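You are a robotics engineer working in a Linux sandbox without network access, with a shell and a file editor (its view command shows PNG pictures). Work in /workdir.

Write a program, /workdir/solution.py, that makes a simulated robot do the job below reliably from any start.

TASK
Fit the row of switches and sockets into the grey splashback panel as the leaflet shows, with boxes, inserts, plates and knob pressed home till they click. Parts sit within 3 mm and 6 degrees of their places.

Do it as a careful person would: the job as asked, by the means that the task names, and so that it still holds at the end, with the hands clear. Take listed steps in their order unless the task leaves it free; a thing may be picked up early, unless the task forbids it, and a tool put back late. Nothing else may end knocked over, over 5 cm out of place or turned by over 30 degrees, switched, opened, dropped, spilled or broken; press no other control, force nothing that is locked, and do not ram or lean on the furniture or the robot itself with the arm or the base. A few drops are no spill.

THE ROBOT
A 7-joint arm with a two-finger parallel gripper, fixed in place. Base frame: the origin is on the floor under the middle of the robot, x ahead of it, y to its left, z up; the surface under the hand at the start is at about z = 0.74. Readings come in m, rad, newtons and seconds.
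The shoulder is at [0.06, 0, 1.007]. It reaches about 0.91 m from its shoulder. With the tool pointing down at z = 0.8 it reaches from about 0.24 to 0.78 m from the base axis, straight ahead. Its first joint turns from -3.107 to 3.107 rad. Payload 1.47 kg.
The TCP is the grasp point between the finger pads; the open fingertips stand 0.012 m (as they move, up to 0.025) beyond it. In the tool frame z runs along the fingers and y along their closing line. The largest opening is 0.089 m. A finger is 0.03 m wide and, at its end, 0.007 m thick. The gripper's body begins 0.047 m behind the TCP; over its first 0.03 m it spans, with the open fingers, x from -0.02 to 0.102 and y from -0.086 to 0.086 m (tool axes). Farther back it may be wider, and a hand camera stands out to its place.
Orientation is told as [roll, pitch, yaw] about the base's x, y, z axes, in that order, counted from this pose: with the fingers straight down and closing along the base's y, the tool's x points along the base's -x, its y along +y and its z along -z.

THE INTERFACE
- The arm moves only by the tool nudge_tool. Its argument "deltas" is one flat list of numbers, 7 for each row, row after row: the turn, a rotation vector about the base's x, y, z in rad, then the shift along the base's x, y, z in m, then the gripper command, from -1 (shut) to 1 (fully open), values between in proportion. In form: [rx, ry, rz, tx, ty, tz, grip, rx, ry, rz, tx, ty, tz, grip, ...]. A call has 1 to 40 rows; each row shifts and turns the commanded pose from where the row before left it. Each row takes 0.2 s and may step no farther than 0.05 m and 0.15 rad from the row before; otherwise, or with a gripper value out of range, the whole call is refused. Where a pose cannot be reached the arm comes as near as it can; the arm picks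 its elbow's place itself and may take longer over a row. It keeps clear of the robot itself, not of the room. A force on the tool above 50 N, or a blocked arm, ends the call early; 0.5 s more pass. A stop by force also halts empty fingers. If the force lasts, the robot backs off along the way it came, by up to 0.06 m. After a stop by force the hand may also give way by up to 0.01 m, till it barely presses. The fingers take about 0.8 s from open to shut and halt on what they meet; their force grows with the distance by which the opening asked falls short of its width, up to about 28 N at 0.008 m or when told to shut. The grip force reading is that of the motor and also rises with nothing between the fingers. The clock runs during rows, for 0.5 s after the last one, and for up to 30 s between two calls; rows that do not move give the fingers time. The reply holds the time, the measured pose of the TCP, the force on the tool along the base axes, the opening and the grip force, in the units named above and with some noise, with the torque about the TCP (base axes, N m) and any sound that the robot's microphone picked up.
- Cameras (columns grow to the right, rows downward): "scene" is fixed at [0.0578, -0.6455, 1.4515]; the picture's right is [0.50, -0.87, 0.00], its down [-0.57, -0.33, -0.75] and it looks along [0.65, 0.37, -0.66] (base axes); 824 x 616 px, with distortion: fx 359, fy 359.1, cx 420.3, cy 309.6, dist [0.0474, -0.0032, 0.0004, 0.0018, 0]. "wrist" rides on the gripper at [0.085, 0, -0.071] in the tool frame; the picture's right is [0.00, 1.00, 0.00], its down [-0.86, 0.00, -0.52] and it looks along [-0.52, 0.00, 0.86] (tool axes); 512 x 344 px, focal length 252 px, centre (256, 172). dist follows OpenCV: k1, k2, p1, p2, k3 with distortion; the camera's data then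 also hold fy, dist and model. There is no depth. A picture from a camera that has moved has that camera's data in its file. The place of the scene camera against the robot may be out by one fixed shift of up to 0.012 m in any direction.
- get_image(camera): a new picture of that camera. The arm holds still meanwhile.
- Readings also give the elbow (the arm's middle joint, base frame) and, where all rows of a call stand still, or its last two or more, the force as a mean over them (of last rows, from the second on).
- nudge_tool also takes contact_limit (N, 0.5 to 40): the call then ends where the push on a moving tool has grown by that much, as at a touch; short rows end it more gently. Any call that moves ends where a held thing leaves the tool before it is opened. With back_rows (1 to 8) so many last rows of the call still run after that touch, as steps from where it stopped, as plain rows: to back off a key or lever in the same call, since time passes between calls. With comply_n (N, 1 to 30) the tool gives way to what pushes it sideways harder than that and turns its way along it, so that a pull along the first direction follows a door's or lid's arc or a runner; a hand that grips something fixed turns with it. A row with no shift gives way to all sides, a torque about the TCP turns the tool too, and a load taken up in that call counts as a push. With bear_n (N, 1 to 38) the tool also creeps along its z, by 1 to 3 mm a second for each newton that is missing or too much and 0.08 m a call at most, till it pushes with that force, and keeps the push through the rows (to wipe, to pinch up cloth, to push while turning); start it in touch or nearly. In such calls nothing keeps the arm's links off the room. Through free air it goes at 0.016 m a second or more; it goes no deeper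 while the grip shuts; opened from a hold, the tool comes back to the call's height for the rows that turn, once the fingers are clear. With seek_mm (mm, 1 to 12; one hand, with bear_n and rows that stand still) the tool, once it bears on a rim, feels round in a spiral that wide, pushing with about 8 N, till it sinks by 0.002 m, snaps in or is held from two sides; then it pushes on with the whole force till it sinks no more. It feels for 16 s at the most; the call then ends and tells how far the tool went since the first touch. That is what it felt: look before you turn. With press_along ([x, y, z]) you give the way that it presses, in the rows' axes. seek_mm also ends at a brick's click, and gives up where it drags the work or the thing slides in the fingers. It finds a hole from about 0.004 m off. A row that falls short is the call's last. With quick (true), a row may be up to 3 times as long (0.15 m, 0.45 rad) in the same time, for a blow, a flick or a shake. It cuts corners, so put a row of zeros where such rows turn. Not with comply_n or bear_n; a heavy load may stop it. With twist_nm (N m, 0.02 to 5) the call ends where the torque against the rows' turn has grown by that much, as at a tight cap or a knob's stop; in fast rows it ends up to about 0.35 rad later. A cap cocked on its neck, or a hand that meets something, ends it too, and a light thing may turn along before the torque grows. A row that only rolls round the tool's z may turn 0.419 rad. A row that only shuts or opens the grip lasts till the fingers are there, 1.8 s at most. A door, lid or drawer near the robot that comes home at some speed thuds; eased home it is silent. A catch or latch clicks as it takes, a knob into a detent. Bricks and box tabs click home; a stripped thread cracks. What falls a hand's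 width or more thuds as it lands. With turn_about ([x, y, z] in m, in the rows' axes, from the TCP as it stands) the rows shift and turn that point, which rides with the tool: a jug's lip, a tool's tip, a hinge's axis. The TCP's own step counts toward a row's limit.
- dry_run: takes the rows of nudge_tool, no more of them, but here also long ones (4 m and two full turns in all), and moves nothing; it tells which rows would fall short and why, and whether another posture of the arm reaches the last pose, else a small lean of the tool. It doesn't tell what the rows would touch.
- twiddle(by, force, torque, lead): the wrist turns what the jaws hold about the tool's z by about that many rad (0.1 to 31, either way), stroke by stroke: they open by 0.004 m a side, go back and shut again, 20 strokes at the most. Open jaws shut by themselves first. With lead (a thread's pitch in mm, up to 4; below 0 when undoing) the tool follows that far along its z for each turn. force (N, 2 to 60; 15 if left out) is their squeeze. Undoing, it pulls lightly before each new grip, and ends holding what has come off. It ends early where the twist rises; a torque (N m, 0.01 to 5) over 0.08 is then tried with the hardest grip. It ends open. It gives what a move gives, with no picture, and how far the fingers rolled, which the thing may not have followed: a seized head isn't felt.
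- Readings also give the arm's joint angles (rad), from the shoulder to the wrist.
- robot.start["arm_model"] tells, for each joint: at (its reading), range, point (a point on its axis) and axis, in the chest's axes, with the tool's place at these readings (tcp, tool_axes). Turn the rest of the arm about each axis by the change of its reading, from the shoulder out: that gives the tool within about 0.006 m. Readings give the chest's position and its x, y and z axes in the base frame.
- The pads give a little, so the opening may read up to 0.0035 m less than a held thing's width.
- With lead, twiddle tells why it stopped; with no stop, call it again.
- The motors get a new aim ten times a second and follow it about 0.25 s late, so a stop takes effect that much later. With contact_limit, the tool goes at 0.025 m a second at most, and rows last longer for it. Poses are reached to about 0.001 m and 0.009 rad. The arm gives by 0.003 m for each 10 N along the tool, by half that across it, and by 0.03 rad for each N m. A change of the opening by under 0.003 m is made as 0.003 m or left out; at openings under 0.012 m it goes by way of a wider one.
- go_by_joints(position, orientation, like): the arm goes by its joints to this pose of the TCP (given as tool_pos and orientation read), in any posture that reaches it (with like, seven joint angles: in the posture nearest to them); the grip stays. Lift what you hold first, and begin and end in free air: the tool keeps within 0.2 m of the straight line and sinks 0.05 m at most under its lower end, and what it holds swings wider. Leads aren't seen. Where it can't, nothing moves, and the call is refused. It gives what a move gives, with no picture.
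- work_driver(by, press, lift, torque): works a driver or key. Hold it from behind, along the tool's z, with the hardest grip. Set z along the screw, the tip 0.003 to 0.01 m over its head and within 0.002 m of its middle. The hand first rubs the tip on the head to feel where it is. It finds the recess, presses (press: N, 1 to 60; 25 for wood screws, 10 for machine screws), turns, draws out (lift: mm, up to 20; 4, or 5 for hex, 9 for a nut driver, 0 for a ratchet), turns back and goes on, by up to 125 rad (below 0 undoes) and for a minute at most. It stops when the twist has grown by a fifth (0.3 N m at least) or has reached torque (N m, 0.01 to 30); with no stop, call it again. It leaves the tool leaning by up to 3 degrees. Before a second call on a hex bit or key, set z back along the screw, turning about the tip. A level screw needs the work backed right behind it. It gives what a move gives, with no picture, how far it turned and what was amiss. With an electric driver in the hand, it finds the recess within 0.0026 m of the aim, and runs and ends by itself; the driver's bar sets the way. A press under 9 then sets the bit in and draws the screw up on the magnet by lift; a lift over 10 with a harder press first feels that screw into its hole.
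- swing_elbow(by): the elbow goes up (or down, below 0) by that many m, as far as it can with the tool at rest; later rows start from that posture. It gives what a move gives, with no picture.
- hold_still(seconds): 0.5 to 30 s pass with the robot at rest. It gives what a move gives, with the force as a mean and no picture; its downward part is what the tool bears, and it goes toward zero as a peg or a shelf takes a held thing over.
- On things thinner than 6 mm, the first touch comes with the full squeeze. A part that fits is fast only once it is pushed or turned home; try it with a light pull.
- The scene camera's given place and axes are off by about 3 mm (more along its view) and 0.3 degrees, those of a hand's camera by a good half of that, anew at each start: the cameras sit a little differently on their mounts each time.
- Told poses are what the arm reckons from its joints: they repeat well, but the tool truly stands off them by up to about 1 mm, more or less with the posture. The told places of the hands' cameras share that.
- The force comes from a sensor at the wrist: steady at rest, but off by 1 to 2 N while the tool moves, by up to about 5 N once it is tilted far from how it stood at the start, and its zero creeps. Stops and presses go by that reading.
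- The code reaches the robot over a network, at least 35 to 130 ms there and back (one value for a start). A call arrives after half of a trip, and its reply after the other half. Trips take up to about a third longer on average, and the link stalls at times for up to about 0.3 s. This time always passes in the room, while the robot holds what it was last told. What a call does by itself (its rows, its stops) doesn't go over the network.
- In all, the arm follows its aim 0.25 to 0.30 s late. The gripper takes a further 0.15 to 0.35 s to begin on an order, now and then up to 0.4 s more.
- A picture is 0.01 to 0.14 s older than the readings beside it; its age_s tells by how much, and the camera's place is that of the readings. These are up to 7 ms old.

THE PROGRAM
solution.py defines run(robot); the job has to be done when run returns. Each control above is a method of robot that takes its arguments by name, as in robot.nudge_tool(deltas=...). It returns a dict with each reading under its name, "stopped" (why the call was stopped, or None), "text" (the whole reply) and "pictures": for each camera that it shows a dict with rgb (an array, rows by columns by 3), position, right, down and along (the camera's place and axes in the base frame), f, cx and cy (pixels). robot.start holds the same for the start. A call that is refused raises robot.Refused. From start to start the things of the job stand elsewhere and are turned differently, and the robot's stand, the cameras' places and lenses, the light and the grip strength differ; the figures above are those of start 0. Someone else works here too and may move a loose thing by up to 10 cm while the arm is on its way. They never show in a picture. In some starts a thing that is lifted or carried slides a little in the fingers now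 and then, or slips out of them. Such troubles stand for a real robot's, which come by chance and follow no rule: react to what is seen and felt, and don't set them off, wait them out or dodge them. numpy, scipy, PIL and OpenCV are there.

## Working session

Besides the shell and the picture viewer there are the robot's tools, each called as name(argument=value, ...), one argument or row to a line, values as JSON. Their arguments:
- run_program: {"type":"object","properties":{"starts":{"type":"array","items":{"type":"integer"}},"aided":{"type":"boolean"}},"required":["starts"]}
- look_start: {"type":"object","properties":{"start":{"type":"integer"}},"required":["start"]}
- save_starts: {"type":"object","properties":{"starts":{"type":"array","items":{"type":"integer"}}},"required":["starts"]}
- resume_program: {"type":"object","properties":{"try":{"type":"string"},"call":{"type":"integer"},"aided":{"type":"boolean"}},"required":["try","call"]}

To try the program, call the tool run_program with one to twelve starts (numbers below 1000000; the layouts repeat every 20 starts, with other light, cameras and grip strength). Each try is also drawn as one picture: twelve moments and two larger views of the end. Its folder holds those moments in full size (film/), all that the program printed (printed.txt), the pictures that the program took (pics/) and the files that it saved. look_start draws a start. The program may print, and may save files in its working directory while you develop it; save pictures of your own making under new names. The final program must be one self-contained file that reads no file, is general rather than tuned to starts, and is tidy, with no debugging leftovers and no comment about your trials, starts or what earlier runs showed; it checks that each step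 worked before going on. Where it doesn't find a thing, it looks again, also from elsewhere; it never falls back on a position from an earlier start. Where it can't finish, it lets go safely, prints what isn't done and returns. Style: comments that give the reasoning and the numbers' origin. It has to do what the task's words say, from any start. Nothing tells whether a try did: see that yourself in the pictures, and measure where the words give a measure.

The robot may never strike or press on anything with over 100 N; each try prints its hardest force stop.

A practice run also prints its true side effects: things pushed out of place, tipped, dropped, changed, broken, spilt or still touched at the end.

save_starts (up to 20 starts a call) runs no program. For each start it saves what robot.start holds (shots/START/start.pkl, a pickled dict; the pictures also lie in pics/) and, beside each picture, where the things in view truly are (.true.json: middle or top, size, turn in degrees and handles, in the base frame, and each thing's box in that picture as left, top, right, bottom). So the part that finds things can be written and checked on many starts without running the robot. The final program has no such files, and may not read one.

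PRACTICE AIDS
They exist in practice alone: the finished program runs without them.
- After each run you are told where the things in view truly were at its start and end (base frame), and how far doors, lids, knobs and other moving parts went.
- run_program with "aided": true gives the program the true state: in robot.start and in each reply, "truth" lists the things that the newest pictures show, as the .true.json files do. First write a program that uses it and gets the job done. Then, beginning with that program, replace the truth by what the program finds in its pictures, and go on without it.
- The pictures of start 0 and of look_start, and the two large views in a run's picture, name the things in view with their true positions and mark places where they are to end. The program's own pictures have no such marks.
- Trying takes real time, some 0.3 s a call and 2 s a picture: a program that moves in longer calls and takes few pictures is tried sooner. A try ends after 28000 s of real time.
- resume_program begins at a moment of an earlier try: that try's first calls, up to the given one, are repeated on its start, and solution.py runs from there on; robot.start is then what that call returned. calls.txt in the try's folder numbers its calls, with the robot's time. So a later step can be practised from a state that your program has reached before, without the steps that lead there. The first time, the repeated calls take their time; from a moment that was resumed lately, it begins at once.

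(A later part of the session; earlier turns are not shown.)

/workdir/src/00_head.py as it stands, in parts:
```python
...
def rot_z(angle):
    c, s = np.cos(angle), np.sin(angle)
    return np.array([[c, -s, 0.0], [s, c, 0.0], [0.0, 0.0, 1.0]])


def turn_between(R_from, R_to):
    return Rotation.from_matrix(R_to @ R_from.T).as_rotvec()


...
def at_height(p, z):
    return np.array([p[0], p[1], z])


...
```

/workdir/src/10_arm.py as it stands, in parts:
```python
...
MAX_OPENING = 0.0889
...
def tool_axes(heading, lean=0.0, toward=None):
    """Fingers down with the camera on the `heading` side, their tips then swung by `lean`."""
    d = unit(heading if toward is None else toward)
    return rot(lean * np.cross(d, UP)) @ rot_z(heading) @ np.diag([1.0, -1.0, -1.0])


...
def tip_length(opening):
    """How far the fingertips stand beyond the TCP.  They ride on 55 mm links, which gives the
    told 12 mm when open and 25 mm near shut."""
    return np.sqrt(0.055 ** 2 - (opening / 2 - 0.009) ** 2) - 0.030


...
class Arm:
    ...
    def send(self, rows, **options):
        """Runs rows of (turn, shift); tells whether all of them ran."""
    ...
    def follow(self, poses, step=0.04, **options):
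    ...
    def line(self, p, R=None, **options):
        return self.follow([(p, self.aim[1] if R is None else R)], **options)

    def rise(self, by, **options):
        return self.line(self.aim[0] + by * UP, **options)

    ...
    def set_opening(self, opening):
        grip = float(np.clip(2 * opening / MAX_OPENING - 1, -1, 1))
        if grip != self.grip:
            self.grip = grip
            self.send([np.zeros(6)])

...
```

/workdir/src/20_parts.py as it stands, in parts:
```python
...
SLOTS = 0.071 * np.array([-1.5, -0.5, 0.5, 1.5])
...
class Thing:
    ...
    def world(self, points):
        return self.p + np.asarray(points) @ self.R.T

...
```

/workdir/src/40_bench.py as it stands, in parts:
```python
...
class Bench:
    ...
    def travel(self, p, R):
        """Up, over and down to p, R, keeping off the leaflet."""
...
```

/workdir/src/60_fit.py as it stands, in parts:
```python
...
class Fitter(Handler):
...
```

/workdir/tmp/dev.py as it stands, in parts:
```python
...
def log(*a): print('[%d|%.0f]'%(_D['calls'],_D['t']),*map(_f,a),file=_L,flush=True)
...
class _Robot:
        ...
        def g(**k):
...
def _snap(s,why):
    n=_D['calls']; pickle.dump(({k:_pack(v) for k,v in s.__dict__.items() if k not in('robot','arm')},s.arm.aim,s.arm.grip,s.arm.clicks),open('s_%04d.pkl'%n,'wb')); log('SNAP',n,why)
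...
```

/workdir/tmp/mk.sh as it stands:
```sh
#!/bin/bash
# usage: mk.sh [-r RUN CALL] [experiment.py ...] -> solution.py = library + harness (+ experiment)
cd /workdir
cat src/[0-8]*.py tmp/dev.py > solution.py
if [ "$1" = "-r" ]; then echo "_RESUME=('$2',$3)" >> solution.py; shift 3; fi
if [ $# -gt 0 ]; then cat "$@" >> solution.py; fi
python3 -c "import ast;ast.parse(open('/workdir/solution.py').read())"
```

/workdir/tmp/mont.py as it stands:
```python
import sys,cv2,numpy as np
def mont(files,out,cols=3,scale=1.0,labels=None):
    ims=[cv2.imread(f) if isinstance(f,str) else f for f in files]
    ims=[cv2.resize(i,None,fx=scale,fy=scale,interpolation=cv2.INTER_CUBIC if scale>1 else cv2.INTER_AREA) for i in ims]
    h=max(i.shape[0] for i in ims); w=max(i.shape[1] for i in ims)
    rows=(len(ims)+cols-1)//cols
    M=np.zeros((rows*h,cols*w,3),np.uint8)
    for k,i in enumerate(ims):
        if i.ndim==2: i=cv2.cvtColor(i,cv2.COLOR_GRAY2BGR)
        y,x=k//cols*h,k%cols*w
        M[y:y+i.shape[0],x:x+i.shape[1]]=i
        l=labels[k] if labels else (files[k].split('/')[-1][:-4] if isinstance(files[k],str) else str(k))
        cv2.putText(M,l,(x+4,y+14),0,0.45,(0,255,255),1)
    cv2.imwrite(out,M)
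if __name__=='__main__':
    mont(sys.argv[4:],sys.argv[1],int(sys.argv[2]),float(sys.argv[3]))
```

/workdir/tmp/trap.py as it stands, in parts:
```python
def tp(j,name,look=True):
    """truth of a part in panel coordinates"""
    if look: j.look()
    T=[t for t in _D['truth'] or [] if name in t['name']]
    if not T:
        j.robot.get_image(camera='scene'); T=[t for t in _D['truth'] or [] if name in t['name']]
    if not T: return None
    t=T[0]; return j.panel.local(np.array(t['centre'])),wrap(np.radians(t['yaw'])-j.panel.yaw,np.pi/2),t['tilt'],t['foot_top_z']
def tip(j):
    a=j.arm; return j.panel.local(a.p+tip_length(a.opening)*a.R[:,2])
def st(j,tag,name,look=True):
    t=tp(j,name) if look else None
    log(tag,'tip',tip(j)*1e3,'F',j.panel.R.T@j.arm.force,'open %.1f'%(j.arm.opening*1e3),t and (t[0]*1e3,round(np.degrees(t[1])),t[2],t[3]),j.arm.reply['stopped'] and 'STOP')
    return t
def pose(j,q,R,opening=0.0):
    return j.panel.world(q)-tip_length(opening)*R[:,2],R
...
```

resume_program(
  try="046_start131",
  call=78,
  aided=true,
)

```text
start 131: the program ran to its end; ended at 160 s after 23 calls; force stops 1, the hardest at 50 N; side effects: row dimmer face is still touched; picture: runs/047_start131/film.png
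truly, at the start (base frame, m): cover frame middle [0.365, -0.028, 0.746], turned -86.0 degrees; flush box middle [0.34, 0.197, 0.758], turned 81.0 degrees; flush box middle [0.525, 0.3, 0.758], turned 37.0 degrees; flush box middle [0.644, 0.186, 0.758], turned -179.0 degrees; flush box middle [0.468, 0.473, 0.758], turned 16.0 degrees; red light switch insert middle [0.664, -0.018, 0.758], turned 92.0 degrees; blue dimmer insert middle [0.354, -0.289, 0.766], turned 56.0 degrees; black socket insert middle [0.696, -0.422, 0.758], turned 83.0 degrees; green aerial insert middle [0.374, -0.442, 0.758], turned 86.0 degrees; rocker plate middle [0.549, -0.236, 0.748], turned -11.0 degrees; dimmer plate middle [0.524, 0.06, 0.746], turned 8.0 degrees; socket plate middle [0.521, -0.34, 0.748], turned -74.0 degrees; aerial plate middle [0.661, 0.311, 0.748], turned -147.0 degrees; dimmer knob middle [0.595, -0.515, 0.747], turned 31.0 degrees; leaflet middle [0.847, 0.007, 0.873], turned -83.0 degrees
truly, at the end (base frame, m): cover frame middle [0.365, -0.028, 0.746], turned -86.0 degrees; flush box middle [0.34, 0.197, 0.758], turned 81.0 degrees; flush box middle [0.525, 0.3, 0.758], turned 37.0 degrees; flush box middle [0.644, 0.186, 0.758], turned -179.0 degrees; flush box middle [0.468, 0.473, 0.758], turned 16.0 degrees; red light switch insert middle [0.664, -0.018, 0.758], turned 92.0 degrees; blue dimmer insert middle [0.354, -0.289, 0.766], turned 56.0 degrees; black socket insert middle [0.696, -0.422, 0.758], turned 83.0 degrees; green aerial insert middle [0.374, -0.442, 0.758], turned 86.0 degrees; rocker plate middle [0.549, -0.236, 0.748], turned -11.0 degrees; dimmer plate middle [0.543, 0.088, 0.766], turned 0.0 degrees; socket plate middle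 [0.521, -0.34, 0.748], turned -74.0 degrees; aerial plate middle [0.661, 0.311, 0.748], turned -147.0 degrees; dimmer knob middle [0.595, -0.515, 0.747], turned 31.0 degrees; leaflet middle [0.847, 0.007, 0.873], turned -83.0 degrees
```

```bash
cd /workdir && tmp/L; d=$(ls -d runs/* | tail -1); python3 tmp/mont.py tmp/m.png 4 0.75 $(ls $d/pics/*wrist.png | tail -8)
```

```text
[81|141] arc 16 tip [-107.8  -14.    15.1] F [ -2.6 -17.8   3.1] open 0.0 (array([-107.1,   18.6,   10.9]), 0, 9, [0.74, 0.761]) None
[84|145] arc 32 tip [-107.9   -7.    34.5] F [ -1.7 -15.7  10.1] open 0.0 (array([-108.1,   20.6,   19.9]), 0, 32, [0.74, 0.78]) None
[86|148] STOPPED nudge_tool stopped in row 5: the force on the tool passed its limit at 50 N (the readings are from after the stop); the commanded pose is now the measured one
[87|148] arc 48 tip [-107.4    5.6   46.8] F [-0.2 -0.4  2.5] open 0.0 (array([-108.1,   23.6,   24.9]), 0, 50, [0.74, 0.79]) STOP
[87|148] SNAP 87 rim
[89|150] eased tip [-107.4    7.1   47.5] F [-0.4 -1.4  4.4] open 0.0 (array([-108.1,   24.6,   24.9]), 0, 51, [0.74, 0.79]) None
[91|152] opened tip [-107.4    6.9   47.2] F [-0.5 -1.2  4.1] open 14.0 (array([-108.1,   25.6,   25.9]), 0, 56, [0.74, 0.792]) None
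[91|152] SNAP 91 opened
[93|154] lean 28 tip [-107.7    8.2   47.3] F [-0.2 -0.8  5.2] open 14.0 (array([-108.1,   27.6,   26.9]), 0, 61, [0.74, 0.794]) None
[93|154] SNAP 93 lean
[95|155] lean 34 tip [-108.2    8.5   46.7] F [-2.   0.9  1.6] open 14.0 (array([-108.1,   27.6,   26.9]), 0, 60, [0.74, 0.793]) None
[95|155] SNAP 95 lean
[97|157] lean 38 tip [-107.7   10.    46.6] F [-2.4 -0.6  3.3] open 14.0 (array([-108.1,   27.6,   26.9]), 0, 60, [0.74, 0.794]) None
[97|157] SNAP 97 lean
[99|158] lean 42 tip [-107.8   10.8   46.3] F [-1.6  0.6  1.8] open 14.0 (array([-108.1,   27.6,   26.9]), 0, 61, [0.74, 0.794]) None
[99|158] SNAP 99 lean
[101|160] lean 45 tip [-107.4   11.8   48.4] F [-2.2 -1.5  9.7] open 13.6 (array([-108.1,   25.6,   25.9]), 0, 56, [0.74, 0.792]) None
[101|160] SNAP 101 lean
```

View /workdir/tmp/m.png

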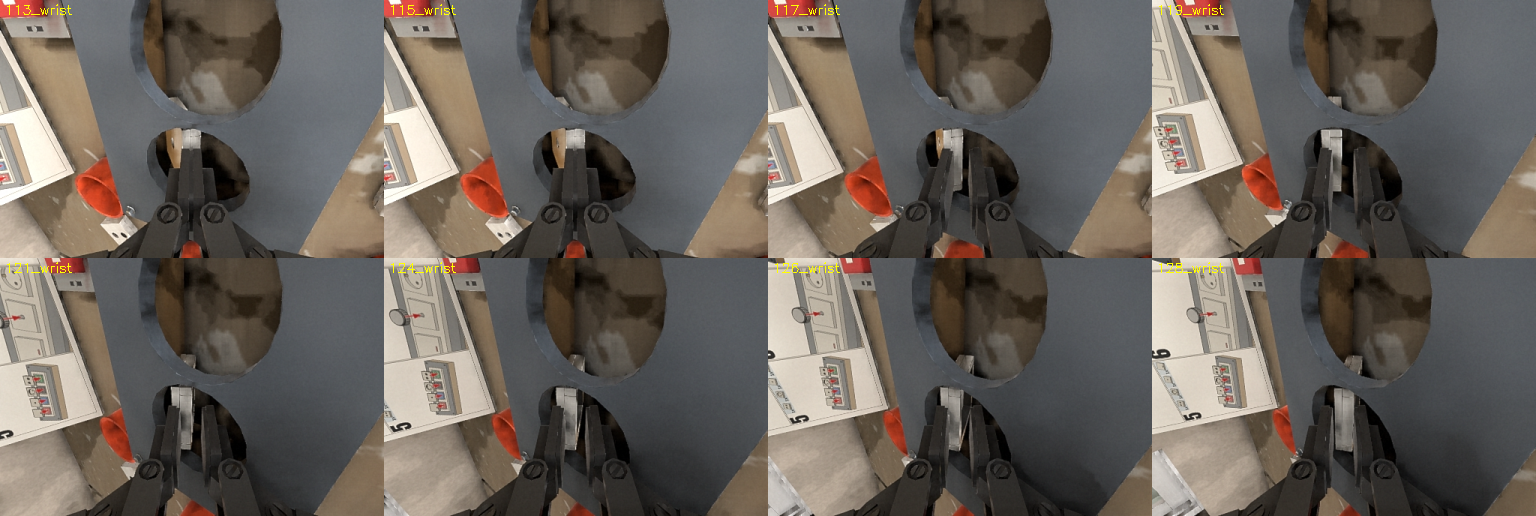

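```bash
cd /workdir && cat >> tmp/trap.py <<'EOF'
class Geo:
    def __init__(s,j,hx,T): s.j=j; s.P=j.panel; s.hx=hx; s.T=T
    def at(s,y,z,l,o):
        P=s.P; R=tool_axes(P.yaw,l,P.yaw+np.pi/2)
        return P.world([s.hx,y,z])-o*(P.R@[0,np.cos(l),np.sin(l)])-tip_length(0)*R[:,2],R
    def edge(s,a,H): return np.array([0.047-(s.T-H)*np.sin(a)-0.055*np.cos(a),0.055*np.sin(a)+H*np.cos(a)])
    def along(s,a): return [float(x) for x in s.P.R@[0,np.cos(a),-np.sin(a)]]
    def rows(s,ps): return [np.r_[turn_between(a[1],b[1]),b[0]-a[0]] for a,b in zip(ps,ps[1:])]
EOF
cat > tmp/e12.py <<'EOF'
def run(robot):
    j=Fitter(_Robot(robot)); arm=j.arm; P=j.panel; N='dimmer plate'; g=Geo(j,SLOTS[0],0.0125)
    def leanat(a): return -0.14+0.62*a
    arm.send([np.zeros(6)]*3,bear_n=8,press_along=g.along(0.6)); st(j,'ease',N)
    for b0 in np.arange(32,70,2.0):
        seg=np.radians([b0,b0+1,b0+2])
        ok=arm.send(g.rows([g.at(*g.edge(a,0.004),leanat(a),0.007) for a in seg]),bear_n=6.0,press_along=g.along(seg.mean()))
        t=st(j,'arc %.0f'%np.degrees(seg[-1]),N)
        if not ok or t and t[2]<2 or np.linalg.norm(arm.force)>20: return
EOF
tmp/mk.sh -r 046_start131 78 tmp/trap.py tmp/e12.py
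```

```text
(no output)
```

resume_program(
  try="047_start131",
  call=84,
  aided=true,
)

```text
start 131: the program ran to its end; ended at 170 s after 40 calls; force stops 0; side effects: row dimmer face is still touched; picture: runs/048_start131/film.png
truly, at the start (base frame, m): cover frame middle [0.365, -0.028, 0.746], turned -86.0 degrees; flush box middle [0.34, 0.197, 0.758], turned 81.0 degrees; flush box middle [0.525, 0.3, 0.758], turned 37.0 degrees; flush box middle [0.644, 0.186, 0.758], turned -179.0 degrees; flush box middle [0.468, 0.473, 0.758], turned 16.0 degrees; red light switch insert middle [0.664, -0.018, 0.758], turned 92.0 degrees; blue dimmer insert middle [0.354, -0.289, 0.766], turned 56.0 degrees; black socket insert middle [0.696, -0.422, 0.758], turned 83.0 degrees; green aerial insert middle [0.374, -0.442, 0.758], turned 86.0 degrees; rocker plate middle [0.549, -0.236, 0.748], turned -11.0 degrees; dimmer plate middle [0.524, 0.06, 0.746], turned 8.0 degrees; socket plate middle [0.521, -0.34, 0.748], turned -74.0 degrees; aerial plate middle [0.661, 0.311, 0.748], turned -147.0 degrees; dimmer knob middle [0.595, -0.515, 0.747], turned 31.0 degrees; leaflet middle [0.847, 0.007, 0.873], turned -83.0 degrees
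truly, at the end (base frame, m): cover frame middle [0.365, -0.028, 0.746], turned -86.0 degrees; flush box middle [0.34, 0.197, 0.758], turned 81.0 degrees; flush box middle [0.525, 0.3, 0.758], turned 37.0 degrees; flush box middle [0.644, 0.186, 0.758], turned -179.0 degrees; flush box middle [0.468, 0.473, 0.758], turned 16.0 degrees; red light switch insert middle [0.664, -0.018, 0.758], turned 92.0 degrees; blue dimmer insert middle [0.354, -0.289, 0.766], turned 56.0 degrees; black socket insert middle [0.696, -0.422, 0.758], turned 83.0 degrees; green aerial insert middle [0.374, -0.442, 0.758], turned 86.0 degrees; rocker plate middle [0.549, -0.236, 0.748], turned -11.0 degrees; dimmer plate middle [0.55, 0.087, 0.768], turned 0.0 degrees; socket plate middle [0.521, -0.34, 0.748], turned -74.0 degrees; aerial plate middle [0.661, 0.311, 0.748], turned -147.0 degrees; dimmer knob middle [0.595, -0.515, 0.747], turned 31.0 degrees; leaflet middle [0.847, 0.007, 0.873], turned -83.0 degrees
```

```bash
cd /workdir && tmp/L
```

```text
[80|146] ease tip [-107.9   -6.8   34.8] F [-2.6 -7.8  4.4] open 0.0 (array([-107.1,   20.6,   19.9]), 0, 33, [0.74, 0.78]) None
[82|147] arc 34 tip [-107.9   -5.    37. ] F [-1.8 -4.6  3.1] open 0.0 (array([-107.1,   20.6,   20.9]), 0, 36, [0.74, 0.782]) None
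[84|148] arc 36 tip [-107.5   -3.6   38.5] F [-1.7 -3.7  2.9] open 0.0 (array([-107.1,   21.6,   21.9]), 0, 39, [0.74, 0.784]) None
[86|150] arc 38 tip [-107.6   -2.6   39.9] F [-1.8 -5.   4. ] open 0.0 (array([-107.1,   21.6,   21.9]), 0, 41, [0.74, 0.785]) None
[88|151] arc 40 tip [-107.7   -0.9   41.3] F [-1.3 -4.2  4. ] open 0.0 (array([-107.1,   22.6,   22.9]), 0, 44, [0.74, 0.787]) None
[90|152] arc 42 tip [-107.5   -0.1   41.9] F [-1.2 -4.4  4. ] open 0.0 (array([-107.1,   22.6,   23.9]), 0, 45, [0.74, 0.787]) None
[92|153] arc 44 tip [-107.7    1.9   43.6] F [-1.  -3.5  4.6] open 0.0 (array([-107.1,   23.6,   23.9]), 0, 48, [0.74, 0.789]) None
[94|155] arc 46 tip [-107.6    3.5   44.8] F [-1.8 -2.9  4.1] open 0.0 (array([-107.1,   24.6,   24.9]), 0, 50, [0.74, 0.79]) None
[96|156] arc 48 tip [-107.3    5.4   46. ] F [-1.4 -2.7  4. ] open 0.0 (array([-107.1,   24.6,   24.9]), 0, 53, [0.74, 0.791]) None
[98|157] arc 50 tip [-107.2    7.2   47.1] F [-1.8 -3.2  6.2] open 0.0 (array([-107.1,   25.6,   25.9]), 0, 55, [0.74, 0.792]) None
[100|158] arc 52 tip [-107.2    8.9   47.8] F [-2.5 -2.1  4.2] open 0.0 (array([-107.1,   26.6,   25.9]), 0, 57, [0.74, 0.792]) None
[102|160] arc 54 tip [-107.1    9.9   48.4] F [-2.1 -0.8  2.9] open 0.0 (array([-107.1,   26.6,   25.9]), 0, 58, [0.74, 0.793]) None
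[104|161] arc 56 tip [-107.1   12.7   49.6] F [-0.9 -2.   4.9] open 0.0 (array([-107.1,   28.6,   26.9]), 0, 61, [0.74, 0.794]) None
[106|162] arc 58 tip [-107.1   13.5   49.9] F [-1.6 -2.3  5.3] open 0.0 (array([-107.1,   28.6,   26.9]), 0, 62, [0.74, 0.794]) None
[108|163] arc 60 tip [-107.3   15.    50.7] F [-0.6 -2.8  5.9] open 0.0 (array([-107.1,   28.6,   26.9]), 0, 64, [0.74, 0.794]) None
[110|164] arc 62 tip [-107.3   16.6   51.9] F [-0.7 -2.3  5.7] open 0.0 (array([-107.1,   29.6,   26.9]), 0, 66, [0.74, 0.795]) None
[112|166] arc 64 tip [-106.9   18.9   52.8] F [-2.  -1.9  5.6] open 0.0 (array([-107.1,   30.6,   27.9]), 0, 69, [0.74, 0.795]) None
[114|167] arc 66 tip [-107.1   19.9   53.2] F [-2.1 -1.7  6.6] open 0.0 (array([-107.1,   31.6,   27.9]), 0, 70, [0.74, 0.796]) None
[116|168] arc 68 tip [-107.    22.1   54.3] F [-1.  -1.6  7.5] open 0.0 (array([-107.1,   32.6,   27.9]), 0, 73, [0.74, 0.796]) None
[118|170] arc 70 tip [-107.    22.8   54.7] F [-2.  -0.7  3.1] open 0.0 (array([-107.1,   32.6,   27.9]), 0, 74, [0.74, 0.796]) None
```

```bash
cd /workdir; ls tmp/e*.py; for r in 040 041; do echo == $r; tmp/L $r . 170 | tail -32; done
```

```text
tmp/e1.py
tmp/e10.py
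tmp/e11.py
tmp/e12.py
tmp/e2.py
tmp/e3.py
tmp/e4.py
tmp/e5.py
tmp/e6.py
tmp/e7.py
tmp/e8.py
tmp/e9.py
tmp/ex.py
tmp/exlib.py
== 040
[20|34] panel [517.3 -20.1 740.1] yaw -1.5711 mount [ 0.2  0.  -3.7  0.7  2.5  1.2] gains [ 95.8 100.  106.7] 19s
[41|80] survey 41s [('blue ', 0.98), ('cover', 0.95), ('cover', 0.37), ('box', 0.87), ('knob', 0.4), ('knob', 0.5), ('knob', 0.35), ('box', 1.0), ('box', 0.95), ('box', 0
[41|80] SNAP 41 measured
[52|109] tip z 45.0000 free +x -x (tool y) +y -y (tool x) [20.8 20.9 19.6 18.2]
[61|128] tip z 35.0000 free +x -x (tool y) +y -y (tool x) [20.5 20.6 19.4 18.4]
[70|147] tip z 25.0000 free +x -x (tool y) +y -y (tool x) [20.5 20.8 19.4 18.3]
[79|166] tip z 18.0000 free +x -x (tool y) +y -y (tool x) [20.7 20.9 19.5 18. ]
[88|184] tip z 12.0000 free +x -x (tool y) +y -y (tool x) [15.3 16.7 19.5 17.5]
[97|200] tip z 6.0000 free +x -x (tool y) +y -y (tool x) [10.9 10.3 19.4 17.5]
[106|216] tip z 2.0000 free +x -x (tool y) +y -y (tool x) [ 6.9  6.4 20.7 19.7]
== 041
[44|87] start tip [-107.     0.6   79.7] F [-0.5  0.5  0.1] open 0.0 (array([-80.1,   6.6,   5.9]), 8, 0, [0.74, 0.752]) None
[44|87] drag [-96.8  -8.6] [-21.4  19.7] 0.1399
[46|90]  touch tip [-96.5  -8.1  12.1] F [-0.4  0.2  0.4] open 0.0 None STOP
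[47|94]  dragged tip [-117.6   11.8   12.2] F [ 0.9 -1.9  3.5] open 0.0 None None
[49|95] after tip [-117.5   11.7   73.7] F [-0.5  0.3 -0.1] open 0.0 (array([-95.1,  18.6,   5.9]), -1, 0, [0.74, 0.752]) None
[49|95] drag [-100.8    0.6] [-11.1  11.3] -0.0172
[51|99]  touch tip [-101.     0.7   12.4] F [-0.6  0.2  0.5] open 0.0 None STOP
[52|101]  dragged tip [-111.1   11.    12.2] F [ 0.8 -1.9  3.5] open 0.0 None None
[54|103] after tip [-112.    12.1   73.9] F [-0.5  0.4 -0.2] open 0.0 (array([-96.1,  18.6,   5.9]), -1, 0, [0.74, 0.752]) None
[54|103] drag [-101.3    0.6] [-10.1  11.3] -0.0172
[56|106]  touch tip [-102.5    1.8   12.1] F [-0.6 -0.   0.9] open 0.0 None STOP
[57|108]  dragged tip [-112.    13.    12.1] F [0.3 0.  2.6] open 0.0 None None
[59|110] after tip [-112.4   12.6   73.8] F [-0.5  0.3  0. ] open 0.0 (array([-97.1,  18.6,   5.9]), 0, 0, [0.74, 0.752]) None
[59|110] SNAP 59 at batten
```

```bash
cd /workdir && cat > tmp/e13.py <<'EOF'
def run(robot):
    j=Fitter(_Robot(robot)); arm=j.arm; P=j.panel; hx=SLOTS[2]
    arm.set_opening(0.0)
    for yaw,z in ((0,0.053),(0.39,0.053),(0.785,0.053),(0.785,0.035),(1.18,0.035),(1.57,0.035),(0,0.035)):
        R=tool_axes(P.yaw+np.pi/2+yaw)
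        j.travel(*pose(j,[hx,0,0.075],R)); arm.line(*pose(j,[hx,0,z],R)); out=[]
        for d in (R[:,1],-R[:,1],R[:,0],-R[:,0]):
            arm.line(pose(j,[hx,0,z],R)[0]+0.013*d,R)
            arm.line(pose(j,[hx,0,z],R)[0]+0.04*d,R,step=0.0015,contact_limit=3.0)
            out.append((P.world(tip(j))-P.world([hx,0,z]))@d*1e3); arm.line(*pose(j,[hx,0,z],R))
        log('yaw',yaw,'z',z,'tool y, tool x',np.array(out))
        arm.rise(0.03)
EOF
tmp/mk.sh -r 040_start131 41 tmp/trap.py tmp/e13.py
```

```text
(no output)
```

resume_program(
  try="040_start131",
  call=41,
  aided=true,
)

```text
start 131: the program ran to its end; ended at 230 s after 106 calls; force stops 0; side effects: none; picture: runs/049_start131/film.png
truly, at the start (base frame, m): cover frame middle [0.365, -0.028, 0.746], turned -86.0 degrees; flush box middle [0.34, 0.197, 0.758], turned 81.0 degrees; flush box middle [0.525, 0.3, 0.758], turned 37.0 degrees; flush box middle [0.644, 0.186, 0.758], turned -179.0 degrees; flush box middle [0.468, 0.473, 0.758], turned 16.0 degrees; red light switch insert middle [0.664, -0.018, 0.758], turned 92.0 degrees; blue dimmer insert middle [0.354, -0.289, 0.766], turned 56.0 degrees; black socket insert middle [0.696, -0.422, 0.758], turned 83.0 degrees; green aerial insert middle [0.374, -0.442, 0.758], turned 86.0 degrees; rocker plate middle [0.549, -0.236, 0.748], turned -11.0 degrees; dimmer plate middle [0.524, 0.06, 0.746], turned 8.0 degrees; socket plate middle [0.521, -0.34, 0.748], turned -74.0 degrees; aerial plate middle [0.661, 0.311, 0.748], turned -147.0 degrees; dimmer knob middle [0.595, -0.515, 0.747], turned 31.0 degrees; leaflet middle [0.847, 0.007, 0.873], turned -83.0 degrees
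truly, at the end (base frame, m): cover frame middle [0.365, -0.028, 0.746], turned -86.0 degrees; flush box middle [0.34, 0.197, 0.758], turned 81.0 degrees; flush box middle [0.525, 0.3, 0.758], turned 37.0 degrees; flush box middle [0.644, 0.186, 0.758], turned -179.0 degrees; red light switch insert middle [0.664, -0.018, 0.758], turned 92.0 degrees; blue dimmer insert middle [0.354, -0.289, 0.766], turned 56.0 degrees; black socket insert middle [0.696, -0.422, 0.758], turned 83.0 degrees; green aerial insert middle [0.374, -0.442, 0.758], turned 86.0 degrees; rocker plate middle [0.549, -0.236, 0.748], turned -11.0 degrees; dimmer plate middle [0.524, 0.06, 0.746], turned 8.0 degrees; socket plate middle [0.521, -0.34, 0.748], turned -74.0 degrees; aerial plate middle [0.661, 0.311, 0.748], turned -147.0 degrees; dimmer knob middle [0.595, -0.515, 0.747], turned 31.0 degrees; leaflet middle [0.847, 0.007, 0.873], turned -83.0 degrees
```

```bash
cd /workdir && tmp/L
```

```text
[56|104] yaw 0 z 0.0530 tool y, tool x [27.  27.3 19.2 18.3]
[71|125] yaw 0.3900 z 0.0530 tool y, tool x [23.5 23.9 19.4 18.8]
[86|147] yaw 0.7850 z 0.0530 tool y, tool x [26.6 26.  26.9 26.2]
[101|169] yaw 0.7850 z 0.0350 tool y, tool x [27.  26.4 27.5 26. ]
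[116|189] yaw 1.1800 z 0.0350 tool y, tool x [20.8 20.1 19.5 19.6]
[131|208] yaw 1.5700 z 0.0350 tool y, tool x [21.1 20.2 19.1 18.8]
[146|229] yaw 0 z 0.0350 tool y, tool x [20.4 20.6 19.3 18.5]
```

```bash
cd /workdir && cat > tmp/e14.py <<'EOF'
def run(robot):
    j=Fitter(_Robot(robot)); arm=j.arm; P=j.panel; N='dimmer plate'; T=0.0125; g=Geo(j,SLOTS[0],T)
    def leanat(a): return -0.14+0.62*a
    def arc(a0,a1,F):
        seg=np.radians(np.arange(a0,a1+0.1,1.6))
        return arm.send(g.rows([g.at(*g.edge(a,0.004),leanat(a),0.007) for a in seg]),bear_n=F,press_along=g.along(max(seg.mean()-0.1,0)))
    for a0,F in ((0,15),(8,15),(16,15),(24,12),(32,9),(40,7)):
        arc(a0,a0+8,F); st(j,'arc %d'%(a0+8),N,a0>30)
    a=np.radians(53); l=leanat(np.radians(48))
    arm.send([np.zeros(6)]*3,bear_n=6.0,press_along=g.along(a))
    arm.grip=2*0.014/MAX_OPENING-1
    arm.send([np.zeros(6)]*5,bear_n=6.0,press_along=g.along(a+0.06)); st(j,'opened',N)
    a=np.radians(58); a1=np.radians(62); l1=np.radians(42)
    arm.send(g.rows([g.at(*g.edge(a+(a1-a)*s,0.006),l+(l1-l)*s,0.0105) for s in np.linspace(0,1,9)]),bear_n=6.0,press_along=g.along(a1)); st(j,'leaned',N)
    _snap(j,'caged'); arm.aim=arm.p,arm.R
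    side=P.R@[0,np.cos(l1),np.sin(l1)]; w=T+0.008
    near=tip(j)-0.007*np.array([0,np.cos(l1),np.sin(l1)]); log('near finger',near*1e3)
    arm.grip=2*w/MAX_OPENING-1
    arm.line(*g.at(near[1],near[2],l1,-w/2+0.001),step=0.002); st(j,'released',N)
    l2=np.radians(30)
    arm.line(*g.at(near[1],near[2],l2,-w/2+0.001),step=0.002); st(j,'turned back',N)
    arm.line(arm.aim[0]+0.008*arm.aim[1][:,2],step=0.002,contact_limit=4.0); st(j,'advanced',N)
    arm.set_opening(0.0); st(j,'closed',N)
    _snap(j,'pinched')
    arm.line(arm.aim[0]+P.R@[0,-0.004,0.004],step=0.002,contact_limit=6.0); st(j,'off',N)
    arm.line(arm.aim[0]-0.07*arm.aim[1][:,2],step=0.005,contact_limit=6.0); st(j,'out',N)
    _snap(j,'out')
EOF
tmp/mk.sh -r 046_start131 78 tmp/trap.py tmp/e14.py
```

```text
(no output)
```

resume_program(
  try="046_start131",
  call=78,
  aided=true,
)

```text
start 131: the program ran to its end; ended at 164 s after 25 calls; force stops 1, the hardest at 72 N; side effects: none; picture: runs/050_start131/film.png
truly, at the start (base frame, m): cover frame middle [0.365, -0.028, 0.746], turned -86.0 degrees; flush box middle [0.34, 0.197, 0.758], turned 81.0 degrees; flush box middle [0.525, 0.3, 0.758], turned 37.0 degrees; flush box middle [0.644, 0.186, 0.758], turned -179.0 degrees; flush box middle [0.468, 0.473, 0.758], turned 16.0 degrees; red light switch insert middle [0.664, -0.018, 0.758], turned 92.0 degrees; blue dimmer insert middle [0.354, -0.289, 0.766], turned 56.0 degrees; black socket insert middle [0.696, -0.422, 0.758], turned 83.0 degrees; green aerial insert middle [0.374, -0.442, 0.758], turned 86.0 degrees; rocker plate middle [0.549, -0.236, 0.748], turned -11.0 degrees; dimmer plate middle [0.524, 0.06, 0.746], turned 8.0 degrees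; socket plate middle [0.521, -0.34, 0.748], turned -74.0 degrees; aerial plate middle [0.661, 0.311, 0.748], turned -147.0 degrees; dimmer knob middle [0.595, -0.515, 0.747], turned 31.0 degrees; leaflet middle [0.847, 0.007, 0.873], turned -83.0 degrees
truly, at the end (base frame, m): cover frame middle [0.365, -0.028, 0.746], turned -86.0 degrees; flush box middle [0.34, 0.197, 0.758], turned 81.0 degrees; flush box middle [0.525, 0.3, 0.758], turned 37.0 degrees; flush box middle [0.644, 0.186, 0.758], turned -179.0 degrees; red light switch insert middle [0.664, -0.018, 0.758], turned 92.0 degrees; blue dimmer insert middle [0.354, -0.289, 0.766], turned 56.0 degrees; black socket insert middle [0.696, -0.422, 0.758], turned 83.0 degrees; green aerial insert middle [0.374, -0.442, 0.758], turned 86.0 degrees; rocker plate middle [0.549, -0.236, 0.748], turned -11.0 degrees; dimmer plate middle [0.536, 0.086, 0.746], turned 2.0 degrees; socket plate middle [0.521, -0.34, 0.748], turned -74.0 degrees; aerial plate middle [0.661, 0.311, 0.748], turned -147.0 degrees; dimmer knob middle [0.595, -0.515, 0.747], turned 31.0 degrees; leaflet middle [0.847, 0.007, 0.873], turned -83.0 degrees
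```

```bash
cd /workdir && tmp/L; d=$(ls -d runs/* | tail -1); python3 tmp/mont.py tmp/m.png 4 0.75 $(ls $d/pics/*wrist.png | tail -8)
```

```text
[79|139] arc 8 tip [-107.   -14.7    8.5] F [ -0.5 -14.1   0.4] open 0.0 None None
[80|141] arc 16 tip [-107.8  -14.1   15.2] F [ -3.7 -16.2   2.4] open 0.0 None None
[81|143] arc 24 tip [-108.   -12.1   23.6] F [ -2.3 -14.7   2.1] open 0.0 None None
[82|144] arc 32 tip [-107.4   -7.5   33.9] F [ -1.4 -12.7   8.5] open 0.0 None None
[84|146] arc 40 tip [-107.5   -1.4   40.9] F [-2.3 -6.3  5.5] open 0.0 (array([-107.1,   22.6,   22.9]), 0, 43, [0.74, 0.786]) None
[85|147] STOPPED nudge_tool stopped in row 3: the force on the tool passed its limit at 72 N (the readings are from after the stop); the commanded pose is now the measured one
[86|147] arc 48 tip [-107.    -0.1   42.1] F [-0.9  0.7 -0.4] open 0.0 (array([-106.1,   18.6,    5.9]), 2, 0, [0.74, 0.752]) STOP
[89|151] opened tip [-107.3   11.2   25.1] F [-1.1  0.8 -0.3] open 14.0 (array([-106.1,   18.6,    5.9]), 2, 0, [0.74, 0.752]) None
[91|153] leaned tip [-108.2   21.6   38.6] F [-0.   5.7 28.7] open 11.5 (array([-106.1,   18.6,    5.9]), 2, 0, [0.74, 0.752]) None
[91|153] SNAP 91 caged
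[91|153] near finger [-108.2   16.4   33.9]
[93|155] released tip [-108.1   25.8   47.7] F [ 1.1  4.7 40.9] open 17.5 (array([-106.1,   18.6,    5.9]), 2, 0, [0.74, 0.752]) None
[95|156] turned back tip [-107.8   20.    37.9] F [ -1.3 -13.6  29.5] open 21.7 (array([-106.1,   18.6,    5.9]), 2, 0, [0.74, 0.752]) None
[97|158] advanced tip [-106.9   20.5   37.9] F [-0.4 -1.4  3. ] open 20.6 (array([-106.1,   18.6,    5.9]), 2, 0, [0.74, 0.752]) STOP
[99|159] closed tip [-107.8   20.4   37.6] F [-1.3  1.4 -0.8] open 0.0 (array([-106.1,   18.6,    5.9]), 2, 0, [0.74, 0.752]) None
[99|159] SNAP 99 pinched
[101|160] off tip [-107.6   16.4   41.2] F [-1.2  1.5 -0.9] open 0.0 (array([-106.1,   18.6,    5.9]), 2, 0, [0.74, 0.752]) None
[103|164] out tip [-107.3  -22.3  100.4] F [-1.3  1.4 -0.9] open 0.0 (array([-106.1,   18.6,    5.9]), 2, 0, [0.74, 0.752]) None
[103|164] SNAP 103 out
```

View /workdir/tmp/m.png

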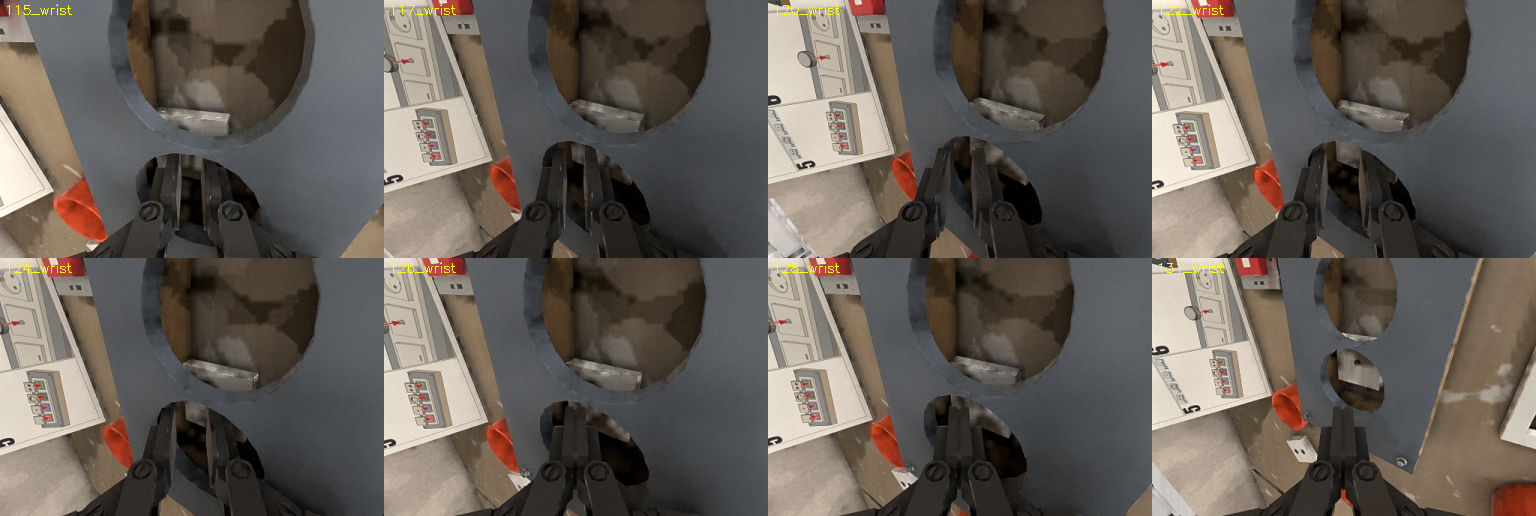

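```bash
cd /workdir && cat > tmp/e15.py <<'EOF'
def run(robot):
    j=Fitter(_Robot(robot)); arm=j.arm; P=j.panel; N='dimmer plate'; T=0.0125; g=Geo(j,SLOTS[0],T)
    def leanat(a): return -0.14+0.62*a
    def where():
        l=np.arcsin((P.R.T@arm.R[:,2])[1]); q=tip(j)[1:]+0.007*np.array([np.cos(l),np.sin(l)])-[0.047-T*0.7,0]
        return np.degrees(np.arctan2(q[1],-q[0]))-8,np.hypot(*q)
    def arc(a0,a1,F,n):
        seg=np.radians(np.linspace(a0,a1,n+1))
        ok=arm.send(g.rows([g.at(*g.edge(a,0.004),leanat(a),0.007) for a in seg]),bear_n=F,press_along=g.along(seg.mean()))
        log('arc',a0,a1,ok,'angle %.0f r %.4f'%where(),P.R.T@arm.force)
        return ok and where()[1]>0.05
    arm.send([np.zeros(6)]*3,bear_n=8,press_along=g.along(0.6)); st(j,'ease',N)
    arm.send([np.zeros(6)]*3,bear_n=5,press_along=g.along(0.6))
    if ROLL: arm.send([np.r_[ROLL*arm.R[:,2],0,0,0]/3]*3,bear_n=5,press_along=g.along(0.6))
    if not arc(32,36,5,4): return
    for k in range(10):
        if not (arc(36,50,5,9) and arc(50,36,5,9)): break
    st(j,'end',N)
ROLL=0.07
EOF
tmp/mk.sh -r 046_start131 78 tmp/trap.py tmp/e15.py
```

```text
(no output)
```

resume_program(
  try="047_start131",
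  call=84,
  aided=true,
)

```text
start 131: the program ran to its end; ended at 163 s after 11 calls; force stops 0; side effects: none; picture: runs/051_start131/film.png
truly, at the start (base frame, m): cover frame middle [0.365, -0.028, 0.746], turned -86.0 degrees; flush box middle [0.34, 0.197, 0.758], turned 81.0 degrees; flush box middle [0.525, 0.3, 0.758], turned 37.0 degrees; flush box middle [0.644, 0.186, 0.758], turned -179.0 degrees; flush box middle [0.468, 0.473, 0.758], turned 16.0 degrees; red light switch insert middle [0.664, -0.018, 0.758], turned 92.0 degrees; blue dimmer insert middle [0.354, -0.289, 0.766], turned 56.0 degrees; black socket insert middle [0.696, -0.422, 0.758], turned 83.0 degrees; green aerial insert middle [0.374, -0.442, 0.758], turned 86.0 degrees; rocker plate middle [0.549, -0.236, 0.748], turned -11.0 degrees; dimmer plate middle [0.524, 0.06, 0.746], turned 8.0 degrees; socket plate middle [0.521, -0.34, 0.748], turned -74.0 degrees; aerial plate middle [0.661, 0.311, 0.748], turned -147.0 degrees; dimmer knob middle [0.595, -0.515, 0.747], turned 31.0 degrees; leaflet middle [0.847, 0.007, 0.873], turned -83.0 degrees
truly, at the end (base frame, m): cover frame middle [0.365, -0.028, 0.746], turned -86.0 degrees; flush box middle [0.34, 0.197, 0.758], turned 81.0 degrees; flush box middle [0.644, 0.186, 0.758], turned -179.0 degrees; red light switch insert middle [0.664, -0.018, 0.758], turned 92.0 degrees; blue dimmer insert middle [0.354, -0.289, 0.766], turned 56.0 degrees; black socket insert middle [0.696, -0.422, 0.758], turned 83.0 degrees; green aerial insert middle [0.374, -0.442, 0.758], turned 86.0 degrees; rocker plate middle [0.549, -0.236, 0.748], turned -11.0 degrees; dimmer plate middle [0.537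, 0.086, 0.746], turned 0.0 degrees; socket plate middle [0.521, -0.34, 0.748], turned -74.0 degrees; aerial plate middle [0.661, 0.311, 0.748], turned -147.0 degrees; dimmer knob middle [0.595, -0.515, 0.747], turned 31.0 degrees; leaflet middle [0.847, 0.007, 0.873], turned -83.0 degrees
```

```bash
cd /workdir && tmp/L
```

```text
[80|146] ease tip [-107.9   -6.6   34.9] F [-2.6 -7.8  4.4] open 0.0 (array([-107.1,   20.6,   19.9]), 0, 33, [0.74, 0.78]) None
[83|150] arc 32 36 True angle 41 r 0.0540 [-0.9 -3.8  3. ]
[84|153] arc 36 50 True angle 55 r 0.0555 [-1.8 -0.9  3. ]
[85|156] arc 50 36 True angle 42 r 0.0540 [-1.2 -3.1  4.1]
[86|158] arc 36 50 True angle 55 r 0.0555 [-1.  -1.9  3.8]
[87|160] arc 50 36 True angle 41 r 0.0517 [-0.7  0.9 -1.2]
[88|163] arc 36 50 True angle 59 r 0.0425 [-0.9  1.1 -0.7]
[89|163] end tip [-105.8   15.4   36.4] F [-0.9  1.1 -0.7] open 0.0 (array([-106.1,   19.6,    5.9]), 0, 0, [0.74, 0.752]) None
```

```bash
cd /workdir && cat > tmp/e16.py <<'EOF'
def run(robot):
    j=Fitter(_Robot(robot)); arm=j.arm; P=j.panel; N='dimmer plate'; T=0.0125; g=Geo(j,SLOTS[0],T)
    def leanat(a): return -0.14+0.62*a
    def at(y,z,l,o,roll):
        p,R=g.at(y,z,l,o); return p,R@rot_z(roll)
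    def where():
        l=np.arcsin((P.R.T@arm.R[:,2])[1]); q=tip(j)[1:]+0.007*np.array([np.cos(l),np.sin(l)])-[0.047-T*0.7,0]
        return np.degrees(np.arctan2(q[1],-q[0]))-8,np.hypot(*q)
    def attempt(roll,plan):
        arm.follow([(at_height(arm.p,P.p[2]+0.095),arm.aim[1]),at(0.006,0.07,-0.14,0.007,roll),at(-0.006,0.04,-0.14,0.007,roll),at(-0.012,0.018,-0.14,0.007,roll)],step=0.012)
        arm.line(*at(-0.012,0.004,-0.14,0.007,roll),step=0.002,contact_limit=4.0)
        arm.send([np.zeros(6)]*4,bear_n=plan[0][2],press_along=g.along(0)); out=[]
        for a0,a1,F,n in plan:
            seg=np.radians(np.linspace(a0,a1,n+1))
            ok=arm.send(g.rows([at(*g.edge(a,0.004),leanat(a),0.007,roll) for a in seg]),bear_n=F,press_along=g.along(max(seg.mean()-0.1,0)))
            out.append('%.0f/%.1f'%(where()[0],where()[1]*1e3))
            if not ok or (a1>20 and where()[1]<0.05): break
        arm.aim=arm.p,arm.R
        t=tp(j,N); log('roll',roll,'ok',ok,out,'tilt',t and t[2],t and t[0]*1e3)
        arm.line(arm.p-0.012*np.array(g.along(0.8)),step=0.004)
    for k in range(6):
        for roll in (0.0,0.07):
            attempt(roll,[(0,8,15,5),(8,16,15,5),(16,24,12,5),(24,32,8,5),(32,48,5,8)])
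EOF
tmp/mk.sh -r 042_start131 72 tmp/trap.py tmp/e16.py
```

```text
(no output)
```

resume_program(
  try="042_start131",
  call=72,
  aided=true,
)

```text
start 131: the program ran to its end; ended at 300 s after 103 calls; force stops 1, the hardest at 50 N; side effects: none; picture: runs/052_start131/film.png
truly, at the start (base frame, m): cover frame middle [0.365, -0.028, 0.746], turned -86.0 degrees; flush box middle [0.34, 0.197, 0.758], turned 81.0 degrees; flush box middle [0.525, 0.3, 0.758], turned 37.0 degrees; flush box middle [0.644, 0.186, 0.758], turned -179.0 degrees; flush box middle [0.468, 0.473, 0.758], turned 16.0 degrees; red light switch insert middle [0.664, -0.018, 0.758], turned 92.0 degrees; blue dimmer insert middle [0.354, -0.289, 0.766], turned 56.0 degrees; black socket insert middle [0.696, -0.422, 0.758], turned 83.0 degrees; green aerial insert middle [0.374, -0.442, 0.758], turned 86.0 degrees; rocker plate middle [0.549, -0.236, 0.748], turned -11.0 degrees; dimmer plate middle [0.524, 0.06, 0.746], turned 8.0 degrees; socket plate middle [0.521, -0.34, 0.748], turned -74.0 degrees; aerial plate middle [0.661, 0.311, 0.748], turned -147.0 degrees; dimmer knob middle [0.595, -0.515, 0.747], turned 31.0 degrees; leaflet middle [0.847, 0.007, 0.873], turned -83.0 degrees
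truly, at the end (base frame, m): cover frame middle [0.365, -0.028, 0.746], turned -86.0 degrees; flush box middle [0.34, 0.197, 0.758], turned 81.0 degrees; flush box middle [0.525, 0.3, 0.758], turned 37.0 degrees; flush box middle [0.644, 0.186, 0.758], turned -179.0 degrees; flush box middle [0.468, 0.473, 0.758], turned 16.0 degrees; red light switch insert middle [0.664, -0.018, 0.758], turned 92.0 degrees; blue dimmer insert middle [0.354, -0.289, 0.766], turned 56.0 degrees; black socket insert middle [0.696, -0.422, 0.758], turned 83.0 degrees; green aerial insert middle [0.374, -0.442, 0.758], turned 86.0 degrees; rocker plate middle [0.549, -0.236, 0.748], turned -11.0 degrees; dimmer plate middle [0.536, 0.101, 0.746], turned -1.0 degrees; socket plate middle [0.521, -0.34, 0.748], turned -74.0 degrees; aerial plate middle [0.661, 0.311, 0.748], turned -147.0 degrees; dimmer knob middle [0.595, -0.515, 0.747], turned 31.0 degrees; leaflet middle [0.847, 0.007, 0.873], turned -83.0 degrees
```

```bash
cd /workdir && tmp/L
```

```text
[79|140] roll 0.0000 ok True ['1/46.8', '9/47.6', '21/49.8'] tilt 19 [-108.1   18.6   14.9]
[87|155] STOPPED nudge_tool stopped in row 5: the force on the tool passed its limit at 50 N (the readings are from after the stop); the commanded pose is now the measured one
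[88|155] roll 0.0700 ok False ['1/47.5', '9/48.9', '21/50.9', '32/52.6'] tilt 0 [-114.1   12.6    5.9]
[96|168] roll 0.0000 ok True ['46/21.3', '53/19.7', '61/21.4'] tilt 0 [-115.1   16.6    5.9]
[104|181] roll 0.0700 ok True ['45/21.1', '51/20.0', '60/22.6'] tilt 0 [-114.1   18.6    5.9]
[113|197] roll 0.0000 ok True ['2/46.8', '10/47.4', '23/50.3', '38/48.8'] tilt 0 [-115.1   19.6    5.9]
[122|212] roll 0.0700 ok True ['0/47.2', '8/48.4', '20/50.6', '35/49.4'] tilt 0 [-122.1   18.6    5.9]
[130|225] roll 0.0000 ok True ['1/46.6', '10/47.7', '21/49.7'] tilt 19 [-124.1   18.6   14.9]
[140|242] roll 0.0700 ok True ['2/47.5', '10/48.7', '22/51.0', '34/52.8', '47/55.1'] tilt 41 [-124.1   21.6   22.9]
[149|258] roll 0.0000 ok True ['2/46.5', '9/47.6', '24/50.3', '37/48.6'] tilt 0 [-123.1   11.6    5.9]
[157|270] roll 0.0700 ok True ['46/21.6', '52/19.8', '61/23.0'] tilt 0 [-124.1   16.6    5.9]
[166|286] roll 0.0000 ok True ['3/46.7', '10/47.9', '23/50.2', '37/49.2'] tilt 0 [-122.1   13.6    5.9]
[174|299] roll 0.0700 ok True ['45/21.4', '53/20.3', '61/22.8'] tilt 0 [-121.1   18.6    5.9]
```

```bash
cd /workdir && python3 - <<'EOF'
import cv2,glob,sys,numpy as np
sys.path.insert(0,'tmp'); from mont import mont
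fs=sorted(glob.glob('runs/046_start131/pics/*wrist.png'))[:8]
ims=[np.clip((cv2.imread(f)[120:300,180:320]/255.)**0.6*255,0,255).astype(np.uint8) for f in fs]
mont(ims,'tmp/m.png',4,2.7,[f[-13:-10] for f in fs])
EOF
```

```text
(no output)
```

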